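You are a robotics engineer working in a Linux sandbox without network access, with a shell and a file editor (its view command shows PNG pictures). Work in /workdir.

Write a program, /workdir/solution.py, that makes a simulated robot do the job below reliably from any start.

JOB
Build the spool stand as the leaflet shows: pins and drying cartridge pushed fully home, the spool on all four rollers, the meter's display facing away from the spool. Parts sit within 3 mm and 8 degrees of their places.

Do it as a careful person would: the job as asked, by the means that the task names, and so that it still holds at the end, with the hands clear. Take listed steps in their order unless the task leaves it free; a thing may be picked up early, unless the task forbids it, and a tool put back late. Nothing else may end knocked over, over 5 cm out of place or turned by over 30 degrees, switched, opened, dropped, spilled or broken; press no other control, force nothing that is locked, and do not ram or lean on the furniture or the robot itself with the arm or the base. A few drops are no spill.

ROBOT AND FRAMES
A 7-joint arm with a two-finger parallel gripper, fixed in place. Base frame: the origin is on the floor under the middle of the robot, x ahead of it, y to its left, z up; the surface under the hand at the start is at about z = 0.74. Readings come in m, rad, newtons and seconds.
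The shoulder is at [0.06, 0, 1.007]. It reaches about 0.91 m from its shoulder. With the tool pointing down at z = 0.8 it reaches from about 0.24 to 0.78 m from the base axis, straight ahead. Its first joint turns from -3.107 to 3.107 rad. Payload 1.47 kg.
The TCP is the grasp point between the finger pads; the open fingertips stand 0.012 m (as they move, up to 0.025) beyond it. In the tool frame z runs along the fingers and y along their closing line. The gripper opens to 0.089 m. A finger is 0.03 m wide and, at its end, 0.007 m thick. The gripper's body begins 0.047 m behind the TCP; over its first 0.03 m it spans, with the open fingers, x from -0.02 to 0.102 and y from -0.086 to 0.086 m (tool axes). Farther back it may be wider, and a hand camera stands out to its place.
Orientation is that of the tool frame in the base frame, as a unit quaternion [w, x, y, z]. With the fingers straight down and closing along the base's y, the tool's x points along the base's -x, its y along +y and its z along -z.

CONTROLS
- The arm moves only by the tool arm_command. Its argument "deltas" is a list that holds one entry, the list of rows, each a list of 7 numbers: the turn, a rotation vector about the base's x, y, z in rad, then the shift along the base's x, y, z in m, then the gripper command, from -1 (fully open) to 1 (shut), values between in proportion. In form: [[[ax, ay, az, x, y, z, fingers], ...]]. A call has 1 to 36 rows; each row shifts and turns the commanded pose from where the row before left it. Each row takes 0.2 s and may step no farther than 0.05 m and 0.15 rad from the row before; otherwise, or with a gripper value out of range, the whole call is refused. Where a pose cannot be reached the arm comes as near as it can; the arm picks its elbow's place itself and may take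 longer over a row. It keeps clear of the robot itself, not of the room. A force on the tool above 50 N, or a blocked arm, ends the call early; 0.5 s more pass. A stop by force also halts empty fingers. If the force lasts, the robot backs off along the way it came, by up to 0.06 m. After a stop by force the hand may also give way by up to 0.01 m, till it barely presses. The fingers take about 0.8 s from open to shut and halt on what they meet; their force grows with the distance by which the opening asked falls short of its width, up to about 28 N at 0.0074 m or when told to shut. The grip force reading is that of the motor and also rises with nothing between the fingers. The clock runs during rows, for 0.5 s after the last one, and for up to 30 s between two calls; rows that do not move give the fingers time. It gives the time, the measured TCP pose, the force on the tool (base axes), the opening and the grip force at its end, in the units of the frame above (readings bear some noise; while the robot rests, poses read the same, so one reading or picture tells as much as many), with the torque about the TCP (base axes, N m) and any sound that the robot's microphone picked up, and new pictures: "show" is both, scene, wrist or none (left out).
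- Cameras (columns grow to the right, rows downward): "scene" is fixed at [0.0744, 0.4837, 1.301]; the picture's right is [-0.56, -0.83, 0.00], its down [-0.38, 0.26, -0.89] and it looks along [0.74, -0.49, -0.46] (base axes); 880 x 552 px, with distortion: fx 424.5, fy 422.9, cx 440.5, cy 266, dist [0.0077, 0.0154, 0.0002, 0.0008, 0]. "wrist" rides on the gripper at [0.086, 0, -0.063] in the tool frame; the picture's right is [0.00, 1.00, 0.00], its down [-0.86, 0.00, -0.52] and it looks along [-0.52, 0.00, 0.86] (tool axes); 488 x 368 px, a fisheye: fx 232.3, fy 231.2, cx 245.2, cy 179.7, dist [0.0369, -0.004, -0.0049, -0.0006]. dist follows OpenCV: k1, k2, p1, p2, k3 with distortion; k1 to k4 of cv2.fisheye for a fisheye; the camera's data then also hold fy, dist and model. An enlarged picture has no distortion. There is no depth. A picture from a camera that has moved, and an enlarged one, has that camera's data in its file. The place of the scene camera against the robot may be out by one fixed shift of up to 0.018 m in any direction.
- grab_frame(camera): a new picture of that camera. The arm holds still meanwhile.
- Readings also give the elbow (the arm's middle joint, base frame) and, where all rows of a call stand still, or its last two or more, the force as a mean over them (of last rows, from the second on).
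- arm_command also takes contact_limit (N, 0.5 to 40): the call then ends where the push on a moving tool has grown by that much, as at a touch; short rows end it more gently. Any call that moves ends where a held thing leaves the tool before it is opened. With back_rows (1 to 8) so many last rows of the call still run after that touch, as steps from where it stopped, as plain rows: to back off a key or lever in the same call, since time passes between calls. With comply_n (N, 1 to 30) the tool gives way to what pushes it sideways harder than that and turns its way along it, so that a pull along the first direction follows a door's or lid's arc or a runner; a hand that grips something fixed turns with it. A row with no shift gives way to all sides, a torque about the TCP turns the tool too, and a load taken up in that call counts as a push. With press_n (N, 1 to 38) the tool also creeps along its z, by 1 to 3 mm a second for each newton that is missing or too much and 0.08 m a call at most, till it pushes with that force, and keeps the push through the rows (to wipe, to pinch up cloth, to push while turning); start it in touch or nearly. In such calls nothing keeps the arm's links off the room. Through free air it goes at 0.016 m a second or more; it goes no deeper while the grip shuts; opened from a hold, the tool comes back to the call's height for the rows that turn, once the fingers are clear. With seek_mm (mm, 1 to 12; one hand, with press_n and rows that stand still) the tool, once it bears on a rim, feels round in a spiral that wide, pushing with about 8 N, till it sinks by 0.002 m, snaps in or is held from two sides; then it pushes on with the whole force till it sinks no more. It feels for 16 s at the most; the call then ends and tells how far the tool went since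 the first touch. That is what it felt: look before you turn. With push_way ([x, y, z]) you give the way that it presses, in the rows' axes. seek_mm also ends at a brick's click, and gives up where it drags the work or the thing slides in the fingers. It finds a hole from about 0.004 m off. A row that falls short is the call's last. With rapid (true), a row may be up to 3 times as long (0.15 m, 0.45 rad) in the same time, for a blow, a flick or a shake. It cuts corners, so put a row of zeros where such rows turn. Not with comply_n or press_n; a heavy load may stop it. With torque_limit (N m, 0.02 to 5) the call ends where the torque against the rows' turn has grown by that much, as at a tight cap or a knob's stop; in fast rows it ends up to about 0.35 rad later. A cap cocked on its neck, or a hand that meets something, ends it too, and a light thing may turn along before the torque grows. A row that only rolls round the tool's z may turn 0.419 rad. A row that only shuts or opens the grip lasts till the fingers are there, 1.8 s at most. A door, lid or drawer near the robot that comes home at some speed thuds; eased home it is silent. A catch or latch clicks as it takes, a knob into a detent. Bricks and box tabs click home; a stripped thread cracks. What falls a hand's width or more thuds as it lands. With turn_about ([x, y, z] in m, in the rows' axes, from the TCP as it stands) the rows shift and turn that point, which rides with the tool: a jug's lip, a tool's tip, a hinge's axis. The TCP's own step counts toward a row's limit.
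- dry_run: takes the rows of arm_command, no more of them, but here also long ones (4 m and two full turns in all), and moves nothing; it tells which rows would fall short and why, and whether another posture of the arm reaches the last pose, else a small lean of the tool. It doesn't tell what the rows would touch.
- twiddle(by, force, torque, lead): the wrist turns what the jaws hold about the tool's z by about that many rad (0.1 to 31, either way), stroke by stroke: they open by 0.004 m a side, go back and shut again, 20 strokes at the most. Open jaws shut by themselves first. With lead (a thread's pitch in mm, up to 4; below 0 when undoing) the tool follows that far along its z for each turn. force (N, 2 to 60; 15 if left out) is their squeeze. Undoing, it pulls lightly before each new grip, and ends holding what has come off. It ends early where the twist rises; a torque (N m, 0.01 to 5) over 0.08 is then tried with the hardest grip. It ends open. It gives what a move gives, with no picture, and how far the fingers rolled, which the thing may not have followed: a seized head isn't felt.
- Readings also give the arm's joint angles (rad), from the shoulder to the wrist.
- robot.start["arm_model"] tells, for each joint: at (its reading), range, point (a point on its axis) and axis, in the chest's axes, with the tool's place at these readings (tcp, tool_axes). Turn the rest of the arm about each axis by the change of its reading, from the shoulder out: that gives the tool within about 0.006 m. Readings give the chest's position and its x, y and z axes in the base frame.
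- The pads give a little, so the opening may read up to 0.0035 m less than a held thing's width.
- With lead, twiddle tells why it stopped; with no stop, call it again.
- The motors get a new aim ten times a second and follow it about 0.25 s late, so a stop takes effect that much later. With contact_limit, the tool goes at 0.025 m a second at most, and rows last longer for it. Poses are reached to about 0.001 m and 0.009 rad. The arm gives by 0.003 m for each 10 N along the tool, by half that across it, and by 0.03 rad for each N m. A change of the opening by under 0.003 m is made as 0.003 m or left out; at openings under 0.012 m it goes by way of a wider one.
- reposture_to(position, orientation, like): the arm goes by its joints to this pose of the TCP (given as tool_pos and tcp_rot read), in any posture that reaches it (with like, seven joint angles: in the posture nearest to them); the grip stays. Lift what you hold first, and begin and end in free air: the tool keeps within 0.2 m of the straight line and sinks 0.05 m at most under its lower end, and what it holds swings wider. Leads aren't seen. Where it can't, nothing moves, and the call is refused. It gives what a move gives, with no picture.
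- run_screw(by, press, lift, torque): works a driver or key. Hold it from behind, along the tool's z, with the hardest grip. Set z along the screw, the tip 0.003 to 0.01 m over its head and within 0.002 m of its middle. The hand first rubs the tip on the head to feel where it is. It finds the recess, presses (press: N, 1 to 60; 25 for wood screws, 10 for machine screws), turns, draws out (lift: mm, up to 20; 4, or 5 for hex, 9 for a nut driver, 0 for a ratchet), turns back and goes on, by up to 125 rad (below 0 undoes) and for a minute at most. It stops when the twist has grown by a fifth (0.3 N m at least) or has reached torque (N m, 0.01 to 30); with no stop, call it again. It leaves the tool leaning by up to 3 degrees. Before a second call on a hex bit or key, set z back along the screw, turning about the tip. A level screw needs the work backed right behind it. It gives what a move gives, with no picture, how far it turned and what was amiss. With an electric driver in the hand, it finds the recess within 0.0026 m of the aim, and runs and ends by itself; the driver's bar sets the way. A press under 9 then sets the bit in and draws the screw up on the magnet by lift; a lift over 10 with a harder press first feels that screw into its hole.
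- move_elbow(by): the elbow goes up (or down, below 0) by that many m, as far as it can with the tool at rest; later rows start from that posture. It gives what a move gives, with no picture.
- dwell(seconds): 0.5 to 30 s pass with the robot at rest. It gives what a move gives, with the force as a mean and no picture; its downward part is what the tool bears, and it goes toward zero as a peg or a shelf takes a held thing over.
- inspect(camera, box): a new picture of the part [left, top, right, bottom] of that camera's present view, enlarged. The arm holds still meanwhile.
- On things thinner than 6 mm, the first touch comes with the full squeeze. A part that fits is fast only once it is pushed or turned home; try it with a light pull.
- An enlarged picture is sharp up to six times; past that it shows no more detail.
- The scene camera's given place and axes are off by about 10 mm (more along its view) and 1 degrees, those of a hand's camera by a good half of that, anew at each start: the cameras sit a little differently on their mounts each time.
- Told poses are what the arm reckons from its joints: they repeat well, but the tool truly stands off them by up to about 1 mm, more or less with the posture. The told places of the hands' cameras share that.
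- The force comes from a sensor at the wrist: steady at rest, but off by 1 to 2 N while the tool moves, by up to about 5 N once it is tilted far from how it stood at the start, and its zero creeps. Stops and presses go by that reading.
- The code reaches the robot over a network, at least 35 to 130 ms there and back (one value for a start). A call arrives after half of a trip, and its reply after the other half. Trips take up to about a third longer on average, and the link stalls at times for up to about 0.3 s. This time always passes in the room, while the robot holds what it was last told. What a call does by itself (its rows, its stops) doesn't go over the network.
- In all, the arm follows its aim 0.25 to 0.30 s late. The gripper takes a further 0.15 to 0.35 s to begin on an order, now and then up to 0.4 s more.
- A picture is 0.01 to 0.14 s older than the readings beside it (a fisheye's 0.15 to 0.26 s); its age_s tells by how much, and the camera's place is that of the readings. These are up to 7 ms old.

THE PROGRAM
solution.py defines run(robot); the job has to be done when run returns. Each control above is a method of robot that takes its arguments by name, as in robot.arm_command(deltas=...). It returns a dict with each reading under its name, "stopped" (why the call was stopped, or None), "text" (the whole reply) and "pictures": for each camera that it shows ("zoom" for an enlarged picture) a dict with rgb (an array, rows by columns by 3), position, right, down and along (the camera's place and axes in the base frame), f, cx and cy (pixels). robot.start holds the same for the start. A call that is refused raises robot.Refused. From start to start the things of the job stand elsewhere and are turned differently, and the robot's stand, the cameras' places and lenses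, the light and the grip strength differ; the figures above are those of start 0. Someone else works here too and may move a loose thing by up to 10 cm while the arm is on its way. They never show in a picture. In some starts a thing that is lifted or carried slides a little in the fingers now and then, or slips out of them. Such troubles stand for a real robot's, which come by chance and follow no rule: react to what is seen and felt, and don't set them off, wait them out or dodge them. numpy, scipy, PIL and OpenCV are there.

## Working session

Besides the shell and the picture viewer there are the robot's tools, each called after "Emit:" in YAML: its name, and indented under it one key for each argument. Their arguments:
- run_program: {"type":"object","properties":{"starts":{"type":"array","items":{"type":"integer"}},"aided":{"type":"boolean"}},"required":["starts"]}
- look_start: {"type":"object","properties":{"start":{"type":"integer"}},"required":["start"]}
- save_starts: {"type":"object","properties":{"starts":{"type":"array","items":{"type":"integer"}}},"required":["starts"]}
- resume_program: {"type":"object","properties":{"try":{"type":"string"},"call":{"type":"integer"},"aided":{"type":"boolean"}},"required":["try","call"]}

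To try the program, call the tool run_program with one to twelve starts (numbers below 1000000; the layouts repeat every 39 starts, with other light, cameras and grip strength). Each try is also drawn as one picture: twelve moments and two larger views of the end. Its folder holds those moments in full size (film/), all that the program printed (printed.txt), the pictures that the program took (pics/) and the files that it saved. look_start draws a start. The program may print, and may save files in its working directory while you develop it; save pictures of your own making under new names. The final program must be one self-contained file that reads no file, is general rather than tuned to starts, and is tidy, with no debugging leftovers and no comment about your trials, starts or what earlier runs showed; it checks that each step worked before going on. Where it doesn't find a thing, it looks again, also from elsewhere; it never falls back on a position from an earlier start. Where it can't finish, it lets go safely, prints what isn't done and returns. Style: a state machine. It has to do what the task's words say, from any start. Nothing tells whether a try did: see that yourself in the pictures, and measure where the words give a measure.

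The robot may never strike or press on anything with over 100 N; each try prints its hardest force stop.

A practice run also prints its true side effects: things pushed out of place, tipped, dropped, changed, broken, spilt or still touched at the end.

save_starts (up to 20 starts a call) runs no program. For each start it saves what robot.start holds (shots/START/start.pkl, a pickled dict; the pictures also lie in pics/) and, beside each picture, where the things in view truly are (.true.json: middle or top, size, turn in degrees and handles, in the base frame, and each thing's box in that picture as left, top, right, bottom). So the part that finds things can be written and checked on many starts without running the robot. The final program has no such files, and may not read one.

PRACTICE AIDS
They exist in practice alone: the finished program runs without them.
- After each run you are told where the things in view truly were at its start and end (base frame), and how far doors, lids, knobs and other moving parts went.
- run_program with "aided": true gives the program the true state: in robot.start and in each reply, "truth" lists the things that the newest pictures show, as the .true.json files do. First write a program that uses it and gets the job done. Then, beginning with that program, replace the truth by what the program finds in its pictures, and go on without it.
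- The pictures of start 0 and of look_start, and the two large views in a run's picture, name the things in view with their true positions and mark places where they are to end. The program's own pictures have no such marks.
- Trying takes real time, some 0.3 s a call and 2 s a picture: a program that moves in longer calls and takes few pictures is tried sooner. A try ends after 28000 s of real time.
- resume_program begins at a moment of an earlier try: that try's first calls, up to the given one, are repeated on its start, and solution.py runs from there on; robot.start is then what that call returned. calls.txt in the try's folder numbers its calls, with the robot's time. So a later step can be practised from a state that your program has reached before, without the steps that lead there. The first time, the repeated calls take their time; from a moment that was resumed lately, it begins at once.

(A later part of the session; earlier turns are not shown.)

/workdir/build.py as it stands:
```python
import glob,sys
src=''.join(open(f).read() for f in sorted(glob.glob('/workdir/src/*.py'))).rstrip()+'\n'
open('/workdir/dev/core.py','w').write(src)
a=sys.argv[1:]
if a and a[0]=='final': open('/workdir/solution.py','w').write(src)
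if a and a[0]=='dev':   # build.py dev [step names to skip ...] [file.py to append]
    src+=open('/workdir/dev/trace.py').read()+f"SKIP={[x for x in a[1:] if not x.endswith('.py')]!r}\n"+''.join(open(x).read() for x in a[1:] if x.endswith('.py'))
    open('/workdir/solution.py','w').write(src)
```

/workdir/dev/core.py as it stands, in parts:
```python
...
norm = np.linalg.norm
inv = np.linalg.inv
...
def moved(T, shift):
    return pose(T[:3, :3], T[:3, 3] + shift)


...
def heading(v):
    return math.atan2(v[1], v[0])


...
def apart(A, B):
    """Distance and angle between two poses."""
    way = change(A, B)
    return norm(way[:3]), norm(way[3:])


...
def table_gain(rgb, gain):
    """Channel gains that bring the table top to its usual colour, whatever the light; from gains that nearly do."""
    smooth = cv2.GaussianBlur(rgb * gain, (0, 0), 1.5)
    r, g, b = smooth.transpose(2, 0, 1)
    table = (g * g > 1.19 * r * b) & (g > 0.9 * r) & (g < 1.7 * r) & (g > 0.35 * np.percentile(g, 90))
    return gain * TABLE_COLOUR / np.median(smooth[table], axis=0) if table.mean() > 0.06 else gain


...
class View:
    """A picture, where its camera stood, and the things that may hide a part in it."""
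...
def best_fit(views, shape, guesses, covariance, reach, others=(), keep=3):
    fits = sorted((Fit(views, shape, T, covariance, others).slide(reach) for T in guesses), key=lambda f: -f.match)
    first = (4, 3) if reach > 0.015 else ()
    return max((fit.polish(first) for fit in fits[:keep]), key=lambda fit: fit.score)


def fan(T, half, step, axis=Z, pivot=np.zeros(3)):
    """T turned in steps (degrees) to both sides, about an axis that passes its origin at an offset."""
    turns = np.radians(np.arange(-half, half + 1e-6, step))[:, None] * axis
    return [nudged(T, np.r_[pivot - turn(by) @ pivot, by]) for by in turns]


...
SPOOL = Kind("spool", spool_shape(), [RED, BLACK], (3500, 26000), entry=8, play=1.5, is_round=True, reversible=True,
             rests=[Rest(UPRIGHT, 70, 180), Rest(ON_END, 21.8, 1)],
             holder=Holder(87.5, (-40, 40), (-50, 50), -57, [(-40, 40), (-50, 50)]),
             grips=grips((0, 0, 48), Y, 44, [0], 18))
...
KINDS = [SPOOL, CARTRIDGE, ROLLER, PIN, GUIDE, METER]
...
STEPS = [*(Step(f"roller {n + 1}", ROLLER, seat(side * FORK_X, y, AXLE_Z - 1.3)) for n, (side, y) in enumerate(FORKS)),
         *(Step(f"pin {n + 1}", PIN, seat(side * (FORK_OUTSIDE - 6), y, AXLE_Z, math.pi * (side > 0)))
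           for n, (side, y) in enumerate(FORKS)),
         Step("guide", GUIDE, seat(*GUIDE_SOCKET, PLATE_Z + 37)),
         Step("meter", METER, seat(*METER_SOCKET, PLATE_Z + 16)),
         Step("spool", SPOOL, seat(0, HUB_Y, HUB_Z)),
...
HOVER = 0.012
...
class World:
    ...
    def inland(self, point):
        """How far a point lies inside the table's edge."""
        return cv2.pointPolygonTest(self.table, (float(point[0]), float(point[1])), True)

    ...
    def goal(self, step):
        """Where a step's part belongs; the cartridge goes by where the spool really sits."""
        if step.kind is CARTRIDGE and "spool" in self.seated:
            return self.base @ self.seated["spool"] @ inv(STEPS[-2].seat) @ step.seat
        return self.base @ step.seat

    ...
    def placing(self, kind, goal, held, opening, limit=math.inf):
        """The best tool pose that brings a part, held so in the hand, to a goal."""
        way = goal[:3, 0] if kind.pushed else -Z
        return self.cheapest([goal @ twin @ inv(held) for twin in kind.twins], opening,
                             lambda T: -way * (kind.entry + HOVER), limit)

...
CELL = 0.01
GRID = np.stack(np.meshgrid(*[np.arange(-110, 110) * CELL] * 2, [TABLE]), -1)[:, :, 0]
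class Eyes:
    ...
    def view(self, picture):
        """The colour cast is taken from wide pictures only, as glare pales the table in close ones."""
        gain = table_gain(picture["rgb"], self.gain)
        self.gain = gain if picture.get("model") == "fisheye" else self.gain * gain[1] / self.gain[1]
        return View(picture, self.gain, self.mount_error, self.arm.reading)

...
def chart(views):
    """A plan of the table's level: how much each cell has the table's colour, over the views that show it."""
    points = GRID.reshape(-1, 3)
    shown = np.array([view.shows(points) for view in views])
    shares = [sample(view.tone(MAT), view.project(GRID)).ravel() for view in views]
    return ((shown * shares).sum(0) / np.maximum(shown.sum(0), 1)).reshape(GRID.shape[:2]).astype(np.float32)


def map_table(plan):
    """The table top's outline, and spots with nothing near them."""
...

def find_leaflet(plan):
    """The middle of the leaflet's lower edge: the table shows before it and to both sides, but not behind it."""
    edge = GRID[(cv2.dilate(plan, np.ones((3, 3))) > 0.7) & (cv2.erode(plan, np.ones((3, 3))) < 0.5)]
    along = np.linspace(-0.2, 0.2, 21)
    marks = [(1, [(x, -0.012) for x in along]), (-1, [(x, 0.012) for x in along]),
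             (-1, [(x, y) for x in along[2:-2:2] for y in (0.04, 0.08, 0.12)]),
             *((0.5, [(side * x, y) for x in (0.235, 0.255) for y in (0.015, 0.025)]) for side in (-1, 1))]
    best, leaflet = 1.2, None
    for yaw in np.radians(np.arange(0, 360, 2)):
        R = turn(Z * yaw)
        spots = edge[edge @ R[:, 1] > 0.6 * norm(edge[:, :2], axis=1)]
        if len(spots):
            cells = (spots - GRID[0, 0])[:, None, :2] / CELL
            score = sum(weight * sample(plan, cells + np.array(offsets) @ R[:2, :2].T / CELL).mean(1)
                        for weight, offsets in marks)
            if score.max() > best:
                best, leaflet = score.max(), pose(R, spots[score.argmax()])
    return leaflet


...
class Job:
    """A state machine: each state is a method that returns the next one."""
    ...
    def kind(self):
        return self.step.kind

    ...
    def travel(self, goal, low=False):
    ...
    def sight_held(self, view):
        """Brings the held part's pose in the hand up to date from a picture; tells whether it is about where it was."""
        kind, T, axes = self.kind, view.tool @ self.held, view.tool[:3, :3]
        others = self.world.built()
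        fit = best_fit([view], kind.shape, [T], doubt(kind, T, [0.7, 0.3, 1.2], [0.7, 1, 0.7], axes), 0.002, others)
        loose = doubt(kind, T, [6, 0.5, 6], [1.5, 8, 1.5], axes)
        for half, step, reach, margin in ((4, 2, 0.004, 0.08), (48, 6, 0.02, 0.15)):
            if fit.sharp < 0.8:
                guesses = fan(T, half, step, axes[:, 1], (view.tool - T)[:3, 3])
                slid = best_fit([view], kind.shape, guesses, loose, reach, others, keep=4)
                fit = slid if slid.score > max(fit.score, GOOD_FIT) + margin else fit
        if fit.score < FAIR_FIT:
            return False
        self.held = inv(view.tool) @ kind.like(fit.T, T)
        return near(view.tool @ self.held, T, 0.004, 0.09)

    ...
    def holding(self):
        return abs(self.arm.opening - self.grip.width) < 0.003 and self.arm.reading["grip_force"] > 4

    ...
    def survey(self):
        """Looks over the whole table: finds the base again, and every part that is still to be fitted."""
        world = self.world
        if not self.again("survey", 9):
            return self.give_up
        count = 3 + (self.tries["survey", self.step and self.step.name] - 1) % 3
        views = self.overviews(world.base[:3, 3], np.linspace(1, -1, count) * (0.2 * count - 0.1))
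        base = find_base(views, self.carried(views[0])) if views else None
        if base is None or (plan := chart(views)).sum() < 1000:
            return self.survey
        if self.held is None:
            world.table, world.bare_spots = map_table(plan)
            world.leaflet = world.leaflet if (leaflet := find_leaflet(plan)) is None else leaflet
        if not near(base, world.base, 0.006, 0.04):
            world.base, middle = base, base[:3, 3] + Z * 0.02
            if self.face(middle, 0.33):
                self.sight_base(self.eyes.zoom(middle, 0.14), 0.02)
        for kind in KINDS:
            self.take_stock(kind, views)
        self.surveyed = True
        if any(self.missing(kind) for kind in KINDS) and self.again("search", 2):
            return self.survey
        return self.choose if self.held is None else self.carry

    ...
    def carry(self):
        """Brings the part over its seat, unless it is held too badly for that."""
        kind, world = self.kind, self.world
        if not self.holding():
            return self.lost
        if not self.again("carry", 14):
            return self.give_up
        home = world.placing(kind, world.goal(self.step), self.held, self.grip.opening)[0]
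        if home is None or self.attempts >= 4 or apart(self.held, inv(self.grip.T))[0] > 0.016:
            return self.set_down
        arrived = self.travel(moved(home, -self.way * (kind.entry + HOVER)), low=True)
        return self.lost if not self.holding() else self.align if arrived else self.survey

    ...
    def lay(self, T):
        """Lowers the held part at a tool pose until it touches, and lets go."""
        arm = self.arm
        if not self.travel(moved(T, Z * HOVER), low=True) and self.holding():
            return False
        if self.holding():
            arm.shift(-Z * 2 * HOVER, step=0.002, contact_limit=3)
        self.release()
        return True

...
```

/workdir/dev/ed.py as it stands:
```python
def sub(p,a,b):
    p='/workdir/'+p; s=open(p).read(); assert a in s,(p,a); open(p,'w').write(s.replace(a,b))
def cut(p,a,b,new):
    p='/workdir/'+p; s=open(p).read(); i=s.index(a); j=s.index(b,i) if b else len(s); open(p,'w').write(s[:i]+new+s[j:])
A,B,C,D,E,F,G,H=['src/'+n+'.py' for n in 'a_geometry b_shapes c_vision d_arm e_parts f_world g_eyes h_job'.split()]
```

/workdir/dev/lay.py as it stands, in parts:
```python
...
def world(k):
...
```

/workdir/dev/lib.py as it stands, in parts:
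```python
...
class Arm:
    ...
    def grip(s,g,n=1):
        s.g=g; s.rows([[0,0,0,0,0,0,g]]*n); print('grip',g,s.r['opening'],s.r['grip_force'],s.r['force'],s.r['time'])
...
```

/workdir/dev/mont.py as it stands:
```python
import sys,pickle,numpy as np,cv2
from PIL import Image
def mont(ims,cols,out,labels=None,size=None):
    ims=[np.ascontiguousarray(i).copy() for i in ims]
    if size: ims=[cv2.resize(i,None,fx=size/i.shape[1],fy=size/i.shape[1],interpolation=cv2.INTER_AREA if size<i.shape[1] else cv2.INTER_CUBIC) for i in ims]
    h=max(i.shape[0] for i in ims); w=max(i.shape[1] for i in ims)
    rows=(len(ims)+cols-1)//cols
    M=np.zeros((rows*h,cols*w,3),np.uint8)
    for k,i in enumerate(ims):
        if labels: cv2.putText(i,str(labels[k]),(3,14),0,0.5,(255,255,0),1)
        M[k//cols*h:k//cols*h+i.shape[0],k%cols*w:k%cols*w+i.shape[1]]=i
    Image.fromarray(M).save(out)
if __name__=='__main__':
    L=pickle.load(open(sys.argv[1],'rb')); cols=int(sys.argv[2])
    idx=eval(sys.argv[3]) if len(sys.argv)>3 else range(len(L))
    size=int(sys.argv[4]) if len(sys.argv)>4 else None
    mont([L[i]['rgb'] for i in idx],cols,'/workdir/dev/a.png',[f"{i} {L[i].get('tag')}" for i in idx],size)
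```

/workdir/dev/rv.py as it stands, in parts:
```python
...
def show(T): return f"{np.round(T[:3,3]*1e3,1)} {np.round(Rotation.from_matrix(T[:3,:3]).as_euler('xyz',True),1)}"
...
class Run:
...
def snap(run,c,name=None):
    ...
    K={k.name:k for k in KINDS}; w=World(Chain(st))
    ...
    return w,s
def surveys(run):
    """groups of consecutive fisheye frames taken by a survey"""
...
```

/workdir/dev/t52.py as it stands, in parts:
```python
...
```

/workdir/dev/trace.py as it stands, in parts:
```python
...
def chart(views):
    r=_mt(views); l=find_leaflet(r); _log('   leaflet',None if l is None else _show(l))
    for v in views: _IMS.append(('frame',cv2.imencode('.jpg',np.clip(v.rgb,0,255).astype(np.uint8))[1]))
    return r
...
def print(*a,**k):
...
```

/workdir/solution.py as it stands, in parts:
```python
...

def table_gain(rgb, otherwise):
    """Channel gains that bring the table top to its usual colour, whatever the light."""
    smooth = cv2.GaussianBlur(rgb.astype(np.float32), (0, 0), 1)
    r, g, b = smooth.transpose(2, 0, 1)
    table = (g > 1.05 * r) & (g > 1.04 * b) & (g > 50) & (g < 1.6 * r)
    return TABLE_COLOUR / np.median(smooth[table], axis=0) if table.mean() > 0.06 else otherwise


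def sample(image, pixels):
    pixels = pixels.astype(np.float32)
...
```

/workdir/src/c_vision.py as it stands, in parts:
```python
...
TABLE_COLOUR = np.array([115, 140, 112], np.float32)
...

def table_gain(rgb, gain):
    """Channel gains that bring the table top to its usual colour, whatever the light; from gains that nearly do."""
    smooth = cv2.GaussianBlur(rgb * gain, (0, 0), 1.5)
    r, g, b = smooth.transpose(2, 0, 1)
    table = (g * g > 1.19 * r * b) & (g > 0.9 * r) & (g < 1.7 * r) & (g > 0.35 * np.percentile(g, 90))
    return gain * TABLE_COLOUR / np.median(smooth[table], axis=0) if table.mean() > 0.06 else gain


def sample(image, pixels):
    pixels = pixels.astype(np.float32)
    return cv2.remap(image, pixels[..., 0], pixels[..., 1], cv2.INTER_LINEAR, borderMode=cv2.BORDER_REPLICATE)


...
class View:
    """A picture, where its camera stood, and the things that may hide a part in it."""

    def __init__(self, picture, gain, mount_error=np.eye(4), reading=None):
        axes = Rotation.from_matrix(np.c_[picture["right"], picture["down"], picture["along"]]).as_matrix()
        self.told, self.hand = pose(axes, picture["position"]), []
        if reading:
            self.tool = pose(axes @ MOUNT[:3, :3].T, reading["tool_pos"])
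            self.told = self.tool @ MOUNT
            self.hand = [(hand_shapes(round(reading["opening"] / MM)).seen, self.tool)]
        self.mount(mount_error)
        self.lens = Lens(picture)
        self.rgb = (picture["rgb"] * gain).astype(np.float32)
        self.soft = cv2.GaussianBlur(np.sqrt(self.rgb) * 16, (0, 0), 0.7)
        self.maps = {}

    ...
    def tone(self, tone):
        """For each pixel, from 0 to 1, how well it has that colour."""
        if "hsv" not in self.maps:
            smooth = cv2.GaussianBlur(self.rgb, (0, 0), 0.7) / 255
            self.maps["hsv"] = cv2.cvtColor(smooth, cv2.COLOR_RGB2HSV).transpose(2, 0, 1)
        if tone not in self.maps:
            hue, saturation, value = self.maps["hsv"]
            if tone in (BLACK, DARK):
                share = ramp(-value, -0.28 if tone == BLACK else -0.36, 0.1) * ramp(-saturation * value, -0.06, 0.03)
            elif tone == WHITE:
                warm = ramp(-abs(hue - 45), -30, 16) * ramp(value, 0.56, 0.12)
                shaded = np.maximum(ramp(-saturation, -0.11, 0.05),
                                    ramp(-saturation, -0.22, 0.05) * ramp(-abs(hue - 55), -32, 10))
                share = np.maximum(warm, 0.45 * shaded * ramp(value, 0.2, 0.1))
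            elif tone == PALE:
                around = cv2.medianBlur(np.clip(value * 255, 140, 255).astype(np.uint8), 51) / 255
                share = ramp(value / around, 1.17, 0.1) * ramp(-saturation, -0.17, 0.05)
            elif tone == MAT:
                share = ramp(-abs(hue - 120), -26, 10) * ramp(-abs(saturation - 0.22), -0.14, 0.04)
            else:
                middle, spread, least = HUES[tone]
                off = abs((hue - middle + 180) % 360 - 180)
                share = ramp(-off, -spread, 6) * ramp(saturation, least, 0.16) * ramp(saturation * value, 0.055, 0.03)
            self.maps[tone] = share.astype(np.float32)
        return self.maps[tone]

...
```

View /workdir/dev/a.png

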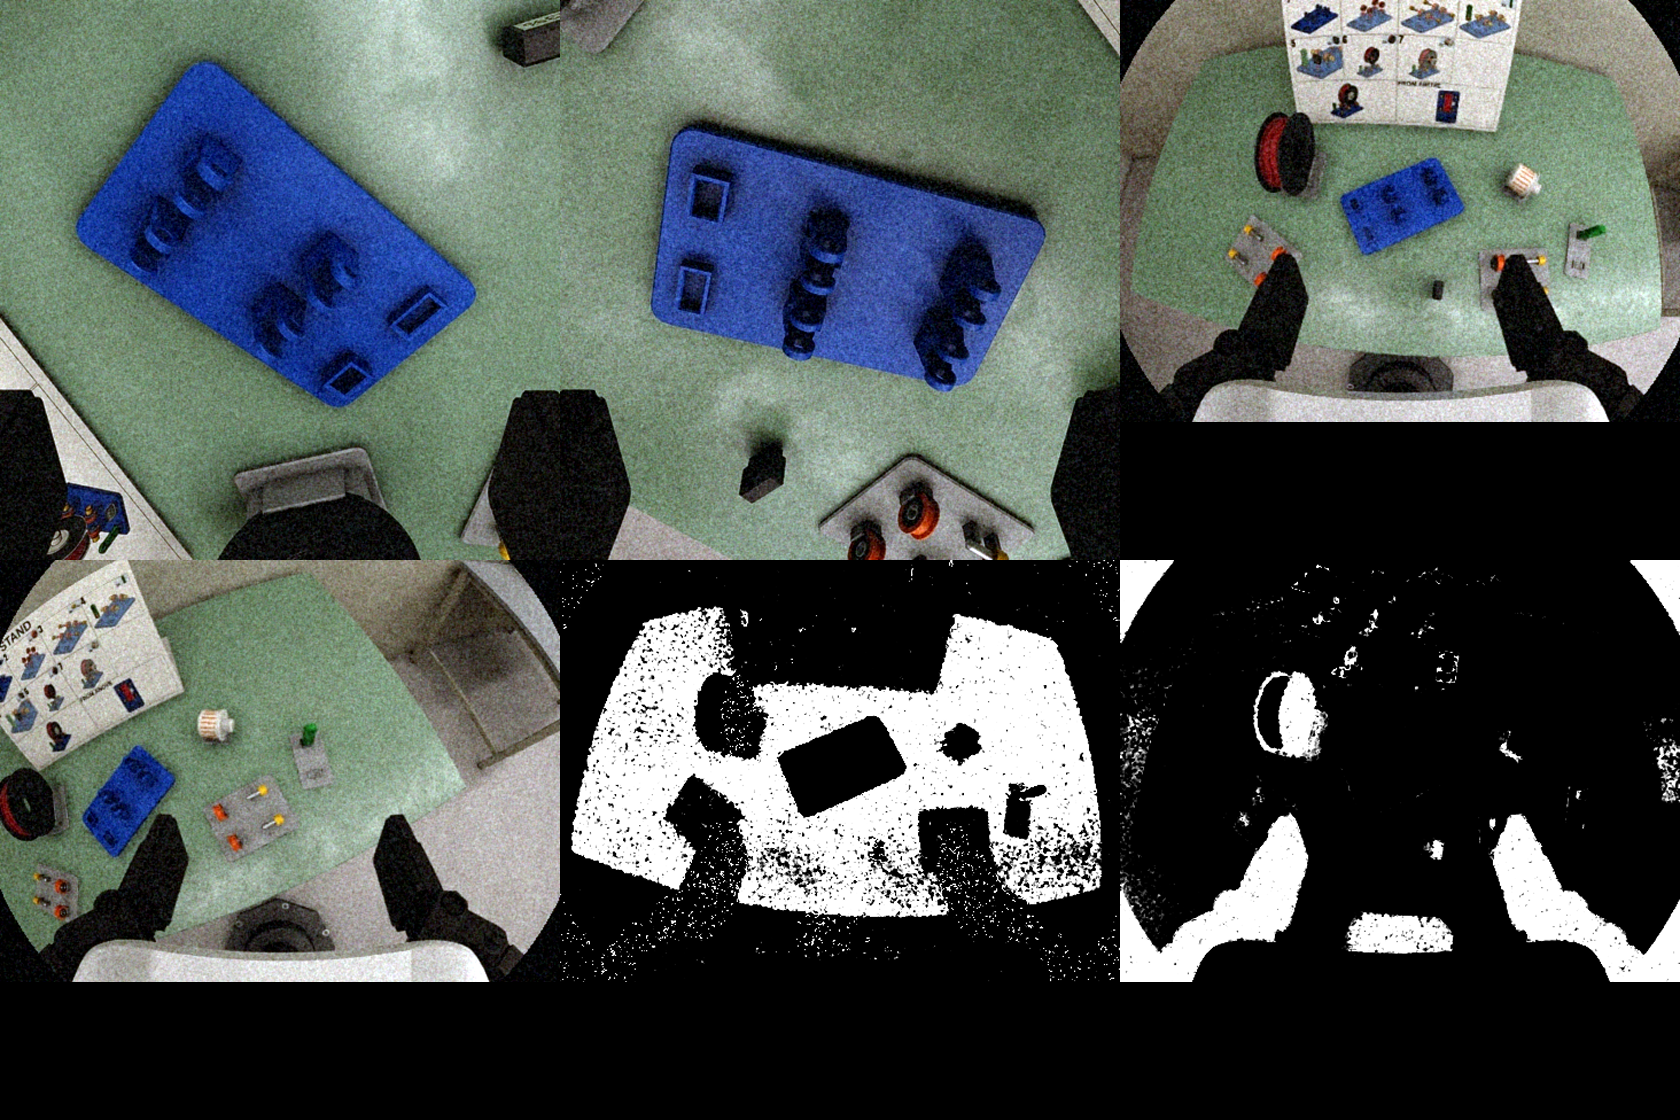

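```bash
cd /workdir; cat > dev/e1.py <<'E'
from ed import *
sub(C,'''        self.soft = cv2.GaussianBlur(np.sqrt(self.rgb) * 16, (0, 0), 0.7)
''','''        self.blur = 0.6 * math.sqrt(max(gain.mean(), 1.36))
        self.soft = cv2.GaussianBlur(np.sqrt(self.rgb) * 16, (0, 0), self.blur)
''')
sub(C,'smooth = cv2.GaussianBlur(self.rgb, (0, 0), 0.7) / 255','smooth = cv2.GaussianBlur(self.rgb, (0, 0), self.blur) / 255')
sub(C,'''"""A picture, where its camera stood, and the things that may hide a part in it."""''','''"""A picture, where its camera stood, and the things that may hide a part in it; a dark one is smoothed more."""''')
E
PYTHONPATH=dev python3 dev/e1.py; python3 build.py; cd dev; cat >> t52.py <<'E'
mont([cv2.cvtColor((plan*255).astype(np.uint8),cv2.COLOR_GRAY2RGB)[::-1]],1,'a.png',size=880)
E
python3 t52.py | cut -c1-400 && echo ok
```

```text
0 fisheye [4.91 5.61 6.72]
1 None [4.3  4.91 5.88]
2 None [4.12 4.71 5.64]
3 None [4.79 5.47 6.55]
4 None [4.02 4.6  5.51]
5 fisheye [4.92 5.58 6.77]
6 fisheye [4.85 5.53 6.66]
7 fisheye [4.35 4.96 5.84]
6272.5806 [530. 600. 740.] [  0.   0. -44.]
spool [[([304, 636], 7123), ([78, 357], 9395)], [([314, 648], 14255), ([234, 269], 7885)], [([973, -111], 8168), ([325, 638], 24093), ([341, 128], 9706)]]
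cartridge [[([-553, 918], 2019), ([-136, 549], 1296), ([618, 342], 3074), ([450, 249], 1836), ([165, 333], 1223), ([237, 300], 1926), ([-82, 354], 2282)], [([616, 345], 2590), ([309, 172], 2342), ([544, -172], 3393)], [([617, 348], 2743)]]
roller [[([189, 537], 423), ([136, 522], 412), ([472, 272], 629), ([439, 234], 407)], [([192, 540], 573), ([472, 275], 587), ([135, 525], 542)], [([569, 853], 308), ([478, 743], 229), ([471, 277], 473), ([229, 706], 96), ([434, 236], 451), ([193, 545], 828), ([139, 529], 898)]]
pin [[([167, 615], 290), ([113, 600], 269), ([533, 220], 211), ([496, 174], 260)], [([1053, 14], 177), ([932, 81], 115), ([169, 617], 354), ([114, 602], 423), ([533, 221], 253), ([497, 179], 137)], [([1059, -103], 114), ([948, 15], 180), ([533, 223], 257), ([496, 180], 278), ([173, 620], 406), ([119, 606], 419)]]
guide [[([647, 178], 1449)], [([650, 177], 1100)], [([650, 180], 756)]]
meter [[([579, 849], 483), ([508, 707], 959), ([-471, 884], 297), ([-591, 711], 669), ([584, 357], 1006), ([460, 283], 282)], [([623, 795], 283), ([514, 885], 577), ([586, 766], 339), ([484, 715], 1197), ([-92, 1078], 776), ([584, 351], 493), ([902, 2], 501), ([950, -36], 333), ([126, 580], 293), ([362, 317], 613)], [([644, 727], 512), ([908, -61], 587), ([930, -159], 724), ([584, 859], 315), ([55
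ok
```

View /workdir/dev/a.png

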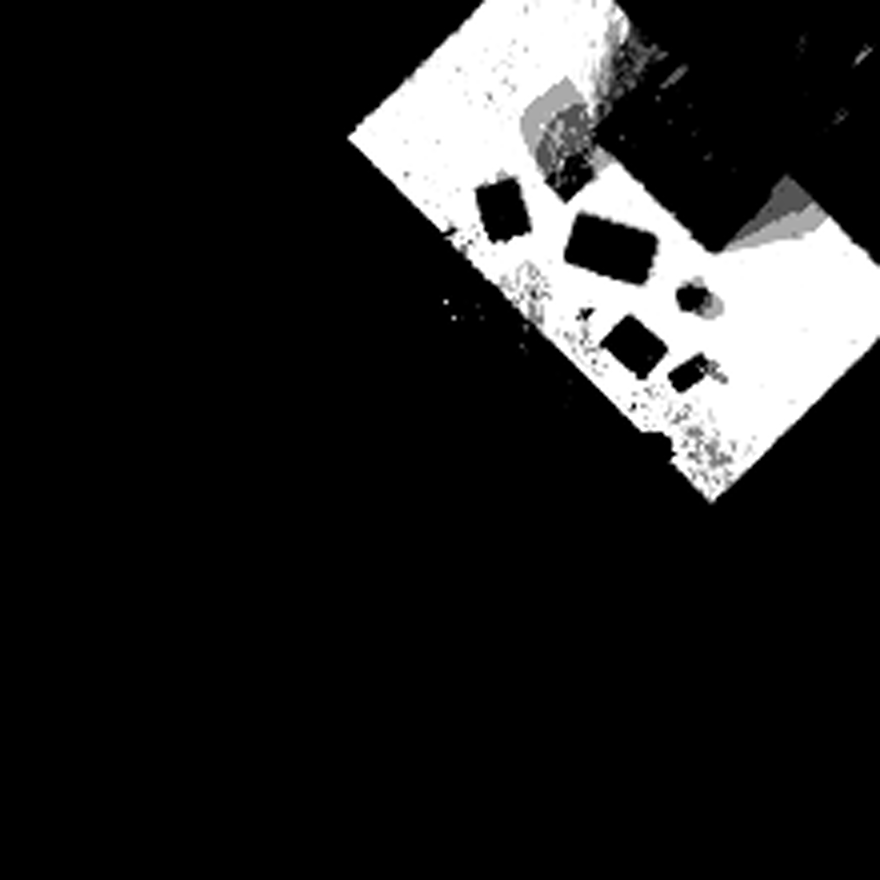

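```bash
cd /workdir; cat > dev/e1.py <<'E'
from ed import *
sub(G,'''def find_leaflet(plan):
    """The middle of the leaflet's lower edge: the table shows before it and to both sides, but not behind it."""
    edge = GRID[(cv2.dilate(plan, np.ones((3, 3))) > 0.7) & (cv2.erode(plan, np.ones((3, 3))) < 0.5)]
''','''def find_leaflet(plan, inland):
    """The middle of the leaflet's lower edge: the table shows before it and to both sides, but not behind it."""
    edge = GRID[(cv2.dilate(plan, np.ones((3, 3))) > 0.7) & (cv2.erode(plan, np.ones((3, 3))) < 0.5)]
    edge = edge[[inland(point) > 0.05 for point in edge]]
''')
sub(G,'best, leaflet = 1.2, None','best, leaflet = 1.0, None')
sub(H,'''            world.leaflet = world.leaflet if (leaflet := find_leaflet(plan)) is None else leaflet
''','''            if (leaflet := find_leaflet(plan, world.inland)) is not None:
                world.leaflet = leaflet
''')
sub(H,'''        for half, step, reach, margin in ((4, 2, 0.004, 0.08), (48, 6, 0.02, 0.15)):
            if fit.sharp < 0.8:
                guesses = fan(T, half, step, axes[:, 1], (view.tool - T)[:3, 3])
                slid = best_fit([view], kind.shape, guesses, loose, reach, others, keep=4)
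''','''        for half, step, slides, reach, margin in ((4, 2, [0], 0.004, 0.08), (48, 6, np.arange(7) * 0.1, 0.02, 0.15)):
            if fit.sharp < 0.8:
                starts = [moved(T, axes[:, 2] * by * kind.shape.radius * 0.8) for by in slides]
                guesses = [guess for S in starts for guess in fan(S, half, step, axes[:, 1], (view.tool - S)[:3, 3])]
                slid = best_fit([view], kind.shape, guesses, loose, reach, others, keep=4 + len(guesses) // 30)
''')
sub('dev/trace.py','l=find_leaflet(r);','l=find_leaflet(r,lambda p,h=map_table(r)[0]:cv2.pointPolygonTest(h,(float(p[0]),float(p[1])),True));')
E
PYTHONPATH=dev python3 dev/e1.py; python3 build.py; cd dev; cat > t53.py <<'E'
from rv import *
import core,re,os
print([(k.name,round(k.shape.radius*1e3)) for k in KINDS])
for d in sorted(glob.glob('/workdir/runs/03[1-6]*')):
    run=os.path.basename(d)
    try: R,G=surveys(run)
    except Exception as e: print(run,e); continue
    old=re.findall(r'leaflet (.*)',open(d+'/trace.txt').read())
    out=[]
    for g in G[:2]:
        vs=[]
        for i in g:
            c,n,p,gain,m,r=R.L[i]; p=dict(p); p['rgb']=cv2.imdecode(p['rgb'],1); vs.append(View(p,table_gain(p['rgb'],gain),m,r))
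        plan=chart(vs); h=map_table(plan)[0]; inl=lambda p:cv2.pointPolygonTest(h,(float(p[0]),float(p[1])),True)
        l=find_leaflet(plan,inl); out.append(None if l is None else (np.round(l[:2,3]*1e3).astype(int).tolist(),round(math.degrees(heading(l[:3,0]))),round(inl(l[:3,3]),2)))
    print(run,old[0][:14],out)
E
python3 t53.py 2>&1 | cut -c1-150
```

```text
[('spool', 73), ('cartridge', 37), ('roller', 16), ('pin', 20), ('guide', 39), ('meter', 22)]
031_start13 [670. 500. 740 [([670, 500], -50, 0.26), ([670, 500], -50, 0.25)]
031_start22 [640. 570. 740 [([640, 570], -34, 0.28)]
031_start28 [460. 700. 740 [([470, 700], -38, 0.24), ([470, 700], -38, 0.25)]
031_start3 [730. -10. 740 [([730, -10], -90, 0.25)]
031_start33 [690. 550. 740 [([950, 30], -136, 0.13), ([960, 40], -136, 0.12)]
031_start8 [680. 550. 740 [([680, 550], -56, 0.24), ([680, 550], -56, 0.24)]
032_start45 [630. 440. 740 [([640, 430], -60, 0.28), ([640, 430], -60, 0.28)]
032_start49 [630. 520. 740 [([630, 530], -54, 0.26), ([630, 530], -54, 0.26)]
032_start50 [670. 510. 740 [([670, 510], -34, 0.22), ([650, 520], -36, 0.11)]
032_start51 [730. -10. 740 [([730, -10], -80, 0.18), ([730, -10], -80, 0.18)]
Traceback (most recent call last):
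  File "/workdir/dev/t53.py", line 16, in <module>
    print(run,old[0][:14],out)
              ~~~^^^
IndexError: list index out of range
```

```bash
cd /workdir/dev; cat > t54.py <<'E'
from rv import *
ims=[]
for run in ('031_start33','032_start50'):
    R,G=surveys(run)
    for g in G[:2]:
        vs=[]
        for i in g:
            c,n,p,gain,m,r=R.L[i]; p=dict(p); p['rgb']=cv2.imdecode(p['rgb'],1); vs.append(View(p,table_gain(p['rgb'],gain),m,r))
        plan=chart(vs); h=map_table(plan)[0]; im=cv2.cvtColor((plan*255).astype(np.uint8),cv2.COLOR_GRAY2RGB)
        cv2.polylines(im,[np.round(h/CELL+110).astype(np.int32)],True,(255,0,0)); ims+= [im[::-1][:150,70:]]
    ims.append(np.clip(vs[1].rgb,0,255).astype(np.uint8))
mont(ims,3,'a.png',size=450)
E
python3 t54.py && echo ok
```

```text
ok
```

View /workdir/dev/a.png

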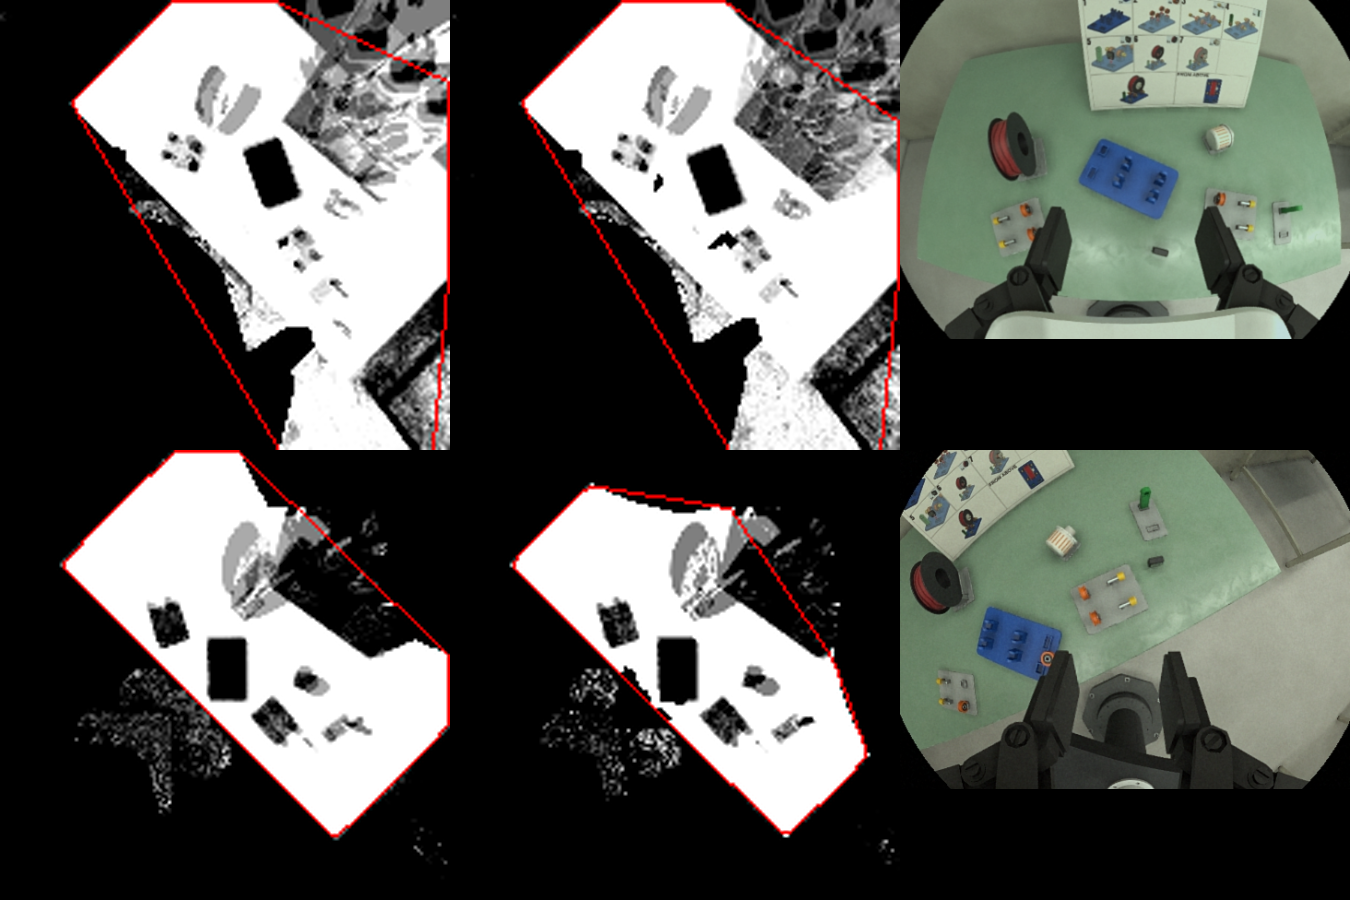

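```bash
cd /workdir/dev; cat > t55.py <<'E'
from rv import *
import os
import matplotlib
ks=sorted(int(k) for k in os.listdir('/workdir/shots'))
rows=[]
for k in ks:
    rgb=pickle.load(open(f'/workdir/shots/{k}/start.pkl','rb'))['pictures']['wrist']['rgb']
    s=cv2.GaussianBlur(rgb.astype(np.float32),(0,0),1.5)+.1; r,g,b=s.transpose(2,0,1); gr=np.log(g*g/r/b)/2; w=np.log(r/b)
    ok=(g>.35*np.percentile(g,90))&(abs(w)<.6)
    body=(slice(345,365),slice(200,290))
    rows.append((k,np.median(gr[ok&(gr>.09)]),np.median(gr[ok&(gr<.07)&(gr>-.1)]),np.median(gr[body]),np.median(w[ok&(gr>.09)]),np.median(w[body]),np.median(g[ok&(gr>.09)])))
a=np.array(rows); print(np.percentile(a[:,1:],[0,5,50,95,100],axis=0).round(3)); print(np.corrcoef(a[:,1:].T).round(2)); print(np.percentile(a[:,1]-a[:,3],[0,5,50,95,100]).round(3))
print(a[np.argsort(a[:,1])][[0,1,2,3,4,-3,-2,-1]].round(3))
E
sed -i '/import matplotlib/d; s/^from rv import \*/from rv import *\nnp.set_printoptions(precision=3)/' t55.py; python3 t55.py
```

```text
[[  0.132  -0.012  -0.006  -0.134  -0.096  25.907]
 [  0.143  -0.001   0.008  -0.045  -0.003 113.495]
 [  0.166   0.022   0.04    0.08    0.134 136.546]
 [  0.184   0.044   0.065   0.176   0.265 166.276]
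 [  0.235   0.051   0.075   0.345   0.339 198.661]]
[[ 1.    0.79  0.61  0.23  0.16 -0.42]
 [ 0.79  1.    0.65  0.08  0.05 -0.08]
 [ 0.61  0.65  1.    0.21  0.43  0.02]
 [ 0.23  0.08  0.21  1.    0.89 -0.11]
 [ 0.16  0.05  0.43  0.89  1.   -0.02]
 [-0.42 -0.08  0.02 -0.11 -0.02  1.  ]]
[0.1   0.107 0.123 0.145 0.206]
[[208.      0.132  -0.005   0.023  -0.047   0.063 155.634]
 [ 38.      0.136  -0.002   0.002  -0.029   0.014 143.945]
 [  5.      0.138  -0.005   0.021   0.022   0.135 151.809]
 [ 22.      0.14   -0.008   0.012   0.017   0.058 137.007]
 [223.      0.14   -0.012  -0.006   0.116   0.125 119.968]
 [226.      0.189   0.051   0.059  -0.045  -0.033 111.582]
 [273.      0.196   0.051   0.06    0.206   0.265 122.705]
 [144.      0.235   0.022   0.029   0.345   0.324  25.907]]
```

```bash
cd /workdir; cat > dev/e1.py <<'E'
from ed import *
cut(C,'def table_gain','def sample','''def table_gain(rgb, otherwise):
    """Channel gains that bring the table top to its usual colour, whatever the light."""
    smooth = cv2.GaussianBlur(rgb.astype(np.float32), (0, 0), 1.5)
    r, g, b = smooth.transpose(2, 0, 1)
    table = (g * g > 1.19 * r * b) & (g > 0.9 * r) & (g < 1.6 * r) & (g > 0.35 * np.percentile(g, 90))
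    return TABLE_COLOUR / np.median(smooth[table], axis=0) if table.mean() > 0.06 else otherwise


''')
E
PYTHONPATH=dev python3 dev/e1.py; python3 build.py; cd dev; sed -i 's/old\[0\]\[:14\]/old[:1]/' t53.py; python3 t53.py 2>&1 | cut -c1-150
```

```text
[('spool', 73), ('cartridge', 37), ('roller', 16), ('pin', 20), ('guide', 39), ('meter', 22)]
031_start13 ['[670. 500. 740.] [  0.   0. -50.]'] [([670, 500], -50, 0.25), ([670, 500], -50, 0.25)]
031_start22 ['[640. 570. 740.] [  0.   0. -36.]'] [([640, 570], -36, 0.27)]
031_start28 ['[460. 700. 740.] [  0.   0. -40.]'] [([460, 700], -40, 0.23), ([460, 700], -40, 0.23)]
031_start3 ['[730. -10. 740.] [  0.   0. -90.]'] [([730, -10], -90, 0.25)]
031_start33 ['[690. 550. 740.] [  0.   0. -40.]'] [([690, 550], -40, 0.35), ([690, 550], -40, 0.24)]
031_start8 ['[680. 550. 740.] [  0.   0. -56.]'] [([680, 550], -56, 0.24), ([680, 550], -56, 0.24)]
032_start45 ['[630. 440. 740.] [  0.   0. -62.]'] [([630, 440], -62, 0.27), ([630, 440], -62, 0.25)]
032_start49 ['[630. 520. 740.] [  0.   0. -54.]'] [([630, 520], -54, 0.27), ([630, 520], -54, 0.26)]
032_start50 ['[670. 510. 740.] [  0.   0. -34.]'] [([670, 510], -34, 0.22), ([650, 520], -36, 0.11)]
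032_start51 ['[730. -10. 740.] [  0.   0. -80.]'] [([730, -10], -80, 0.18), ([730, -10], -80, 0.18)]
033_start45 [] []
033_start49 ['[630. 520. 740.] [  0.   0. -54.]'] [([630, 520], -54, 0.26), ([630, 520], -54, 0.27)]
033_start50 ['[670. 510. 740.] [  0.   0. -34.]'] [([670, 510], -34, 0.22), ([670, 510], -34, 0.22)]
033_start51 ['[730. -10. 740.] [  0.   0. -80.]'] [([730, -10], -80, 0.18), ([730, -10], -80, 0.18)]
034_start45 ['[630. 440. 740.] [  0.   0. -62.]'] [([630, 440], -60, 0.25), ([630, 440], -62, 0.25)]
034_start54 ['[510. 620. 740.] [  0.   0. -52.]'] [([510, 620], -52, 0.23), ([510, 620], -52, 0.23)]
034_start55 ['[580. 620. 740.] [  0.   0. -44.]'] [([580, 620], -44, 0.21), ([580, 620], -44, 0.2)]
034_start56 ['[590. 660. 740.] [  0.   0. -56.]'] [([590, 660], -56, 0.28), ([590, 660], -56, 0.24)]
034_start57 ['[500. 610. 740.] [  0.   0. -56.]'] [([500, 610], -56, 0.25), ([500, 610], -56, 0.25)]
034_start59 ['[730. 160. 740.] [  0.   0. -80.]'] [([730, 160], -80, 0.25), ([730, 160], -80, 0.25)]
035_start57 [Errno 2] No such file or directory: '/workdir/runs/035_start57/views.pkl'
036_start123 ['[630. 430. 740.] [  0.   0. -60.]'] [([630, 430], -60, 0.25)]
036_start140 ['[690. 150. 740.] [  0.   0. -90.]'] [([690, 150], -90, 0.18)]
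036_start141 ['[740.  40. 740.] [  0.   0. -90.]'] [([740, 40], -90, 0.24)]
036_start142 ['[600. 570. 740.] [  0.   0. -54.]'] [([600, 570], -54, 0.23), ([600, 570], -54, 0.23)]
036_start143 ['[600. 480. 740.] [  0.   0. -36.]'] [([600, 480], -36, 0.24)]
036_start144 ['None'] [([530, 600], -44, 0.27), ([520, 610], -44, 0.28)]
036_start146 ['[510. 640. 740.] [  0.   0. -44.]'] [([510, 640], -44, 0.19)]
036_start147 ['[580. 590. 740.] [  0.   0. -52.]'] [([580, 590], -52, 0.23)]
036_start148 ['[720. -80. 740.] [  0.   0. -84.]'] [([720, -80], -84, 0.2)]
036_start151 ['[540. 590. 740.] [  0.   0. -50.]'] [([540, 590], -50, 0.17)]
036_start152 ['[730. -20. 740.] [  0.   0. -94.]'] [([730, -20], -94, 0.16)]
036_start155 ['[500. 630. 740.] [  0.   0. -48.]'] [([500, 630], -48, 0.21)]
```

```bash
cd /workdir; cat > dev/e1.py <<'E'
from ed import *
cut(H,'        for half, step, slides, reach, margin in','                fit = slid if','''        sunk = [moved(T, axes[:, 2] * by) for by in np.arange(0, 0.55 * kind.shape.radius, 0.006)]
        for starts, half, step, reach, margin in (([T], 4, 2, 0.004, 0.08), (sunk, 48, 6, 0.02, 0.15)):
            if fit.sharp < 0.8:
                guesses = [guess for S in starts for guess in fan(S, half, step, axes[:, 1], (view.tool - S)[:3, 3])]
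                slid = best_fit([view], kind.shape, guesses, loose, reach, others, keep=3 + len(starts))
''')
sub(H,'''        if home is None or self.attempts >= 4 or apart(self.held, inv(self.grip.T))[0] > 0.016:
''','''        if home is None or self.attempts >= 4 or abs((self.held - inv(self.grip.T))[0, 3]) > 0.016:
''')
sub(H,'''        if not self.travel(moved(T, Z * HOVER), low=True) and self.holding():
            return False
''','''        if not self.travel(moved(T, Z * HOVER), low=True) and self.holding() and norm((arm.tool - T)[:2, 3]) > 0.01:
            return False
''')
E
PYTHONPATH=dev python3 dev/e1.py; python3 build.py; cd dev; cat > t56.py <<'E'
from rv import *
import time
R=Run('036_start155')
for c,k in((350,182),(354,185)):
    w,s=snap('036_start155',c); j=Job.__new__(Job); j.world=w; j.held=s['held']; j.step=STEPS[-2]
    t=time.time(); v=R.view(k); print(j.sight_held(v),show(j.held),time.time()-t); print(j.sight_held(v),show(j.held))
    print(show(w.placing(SPOOL,w.goal(j.step),j.held,.056)[0]))
E
python3 t56.py
```

```text
False [-0.8 -0.1 74.3] [-180.    -0.2  -90.5] 5.449976205825806
True [-0.8 -0.1 74.3] [-180.    -0.2  -90.5]
[312.3 365.2 928.9] [-179.8    0.    75. ]
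False [-0.8 -0.  74.2] [-180.    -0.2  -90.5] 5.356947422027588
True [-0.8 -0.  74.2] [-180.    -0.2  -90.5]
[312.3 365.1 928.8] [-179.8    0.    74.9]
```

```bash
cd /workdir; cat > dev/odd.py <<'E'
import sys,glob,re
NORM={'roller':'reach grasp lift carry align lower_in release check choose','pin':'reach grasp lift carry align slide_in release check press_home check choose'}
for k in('guide','meter','spool'): NORM[k]=NORM['roller']
NORM['cartridge']=NORM['pin']
for d in sorted(glob.glob('/workdir/runs/%s*'%sys.argv[1])):
    L=[re.match(r'== (\w+) (.*?) c(\d+)',l) for l in open(d+'/trace.txt') if l.startswith('==')]
    G=[]
    for m in L:
        if not G or G[-1][0]!=m[2]: G.append((m[2],[]))
        G[-1][1].append((m[1],m[3]))
    print(d[14:])
    for n,s in G:
        t=' '.join(a for a,b in s).replace('draw_base choose ','')
        if t!=NORM.get(n.split()[0]) and t not in('locate calibrate survey choose','review choose park report','review park report'): print('   ',n,'c'+s[0][1],t.replace('reach grasp lift carry align','R').replace('release check press_home check choose','P').replace('release check choose','C'))
E
python3 dev/odd.py 036
```

```text
036_start123
036_start140
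036_start141
    meter c295 R lower_in carry align carry align lower_in C
036_start142
    roller 1 c56 draw_base survey choose R lower_in C
036_start143
036_start144
    None c0 locate calibrate survey survey survey survey survey survey survey survey survey survey give_up park report
036_start146
    cartridge c331 R slide_in release check press_home check press_home check press_home check choose
036_start147
    cartridge c335 R slide_in release check press_home check press_home check choose
036_start148
036_start151
036_start152
036_start155
    roller 1 c53 R lower_in carry align lower_in C
    pin 4 c244 R slide_in carry align slide_in carry align slide_in P
    spool c344 R carry align carry align carry align carry set_down give_up park report
```

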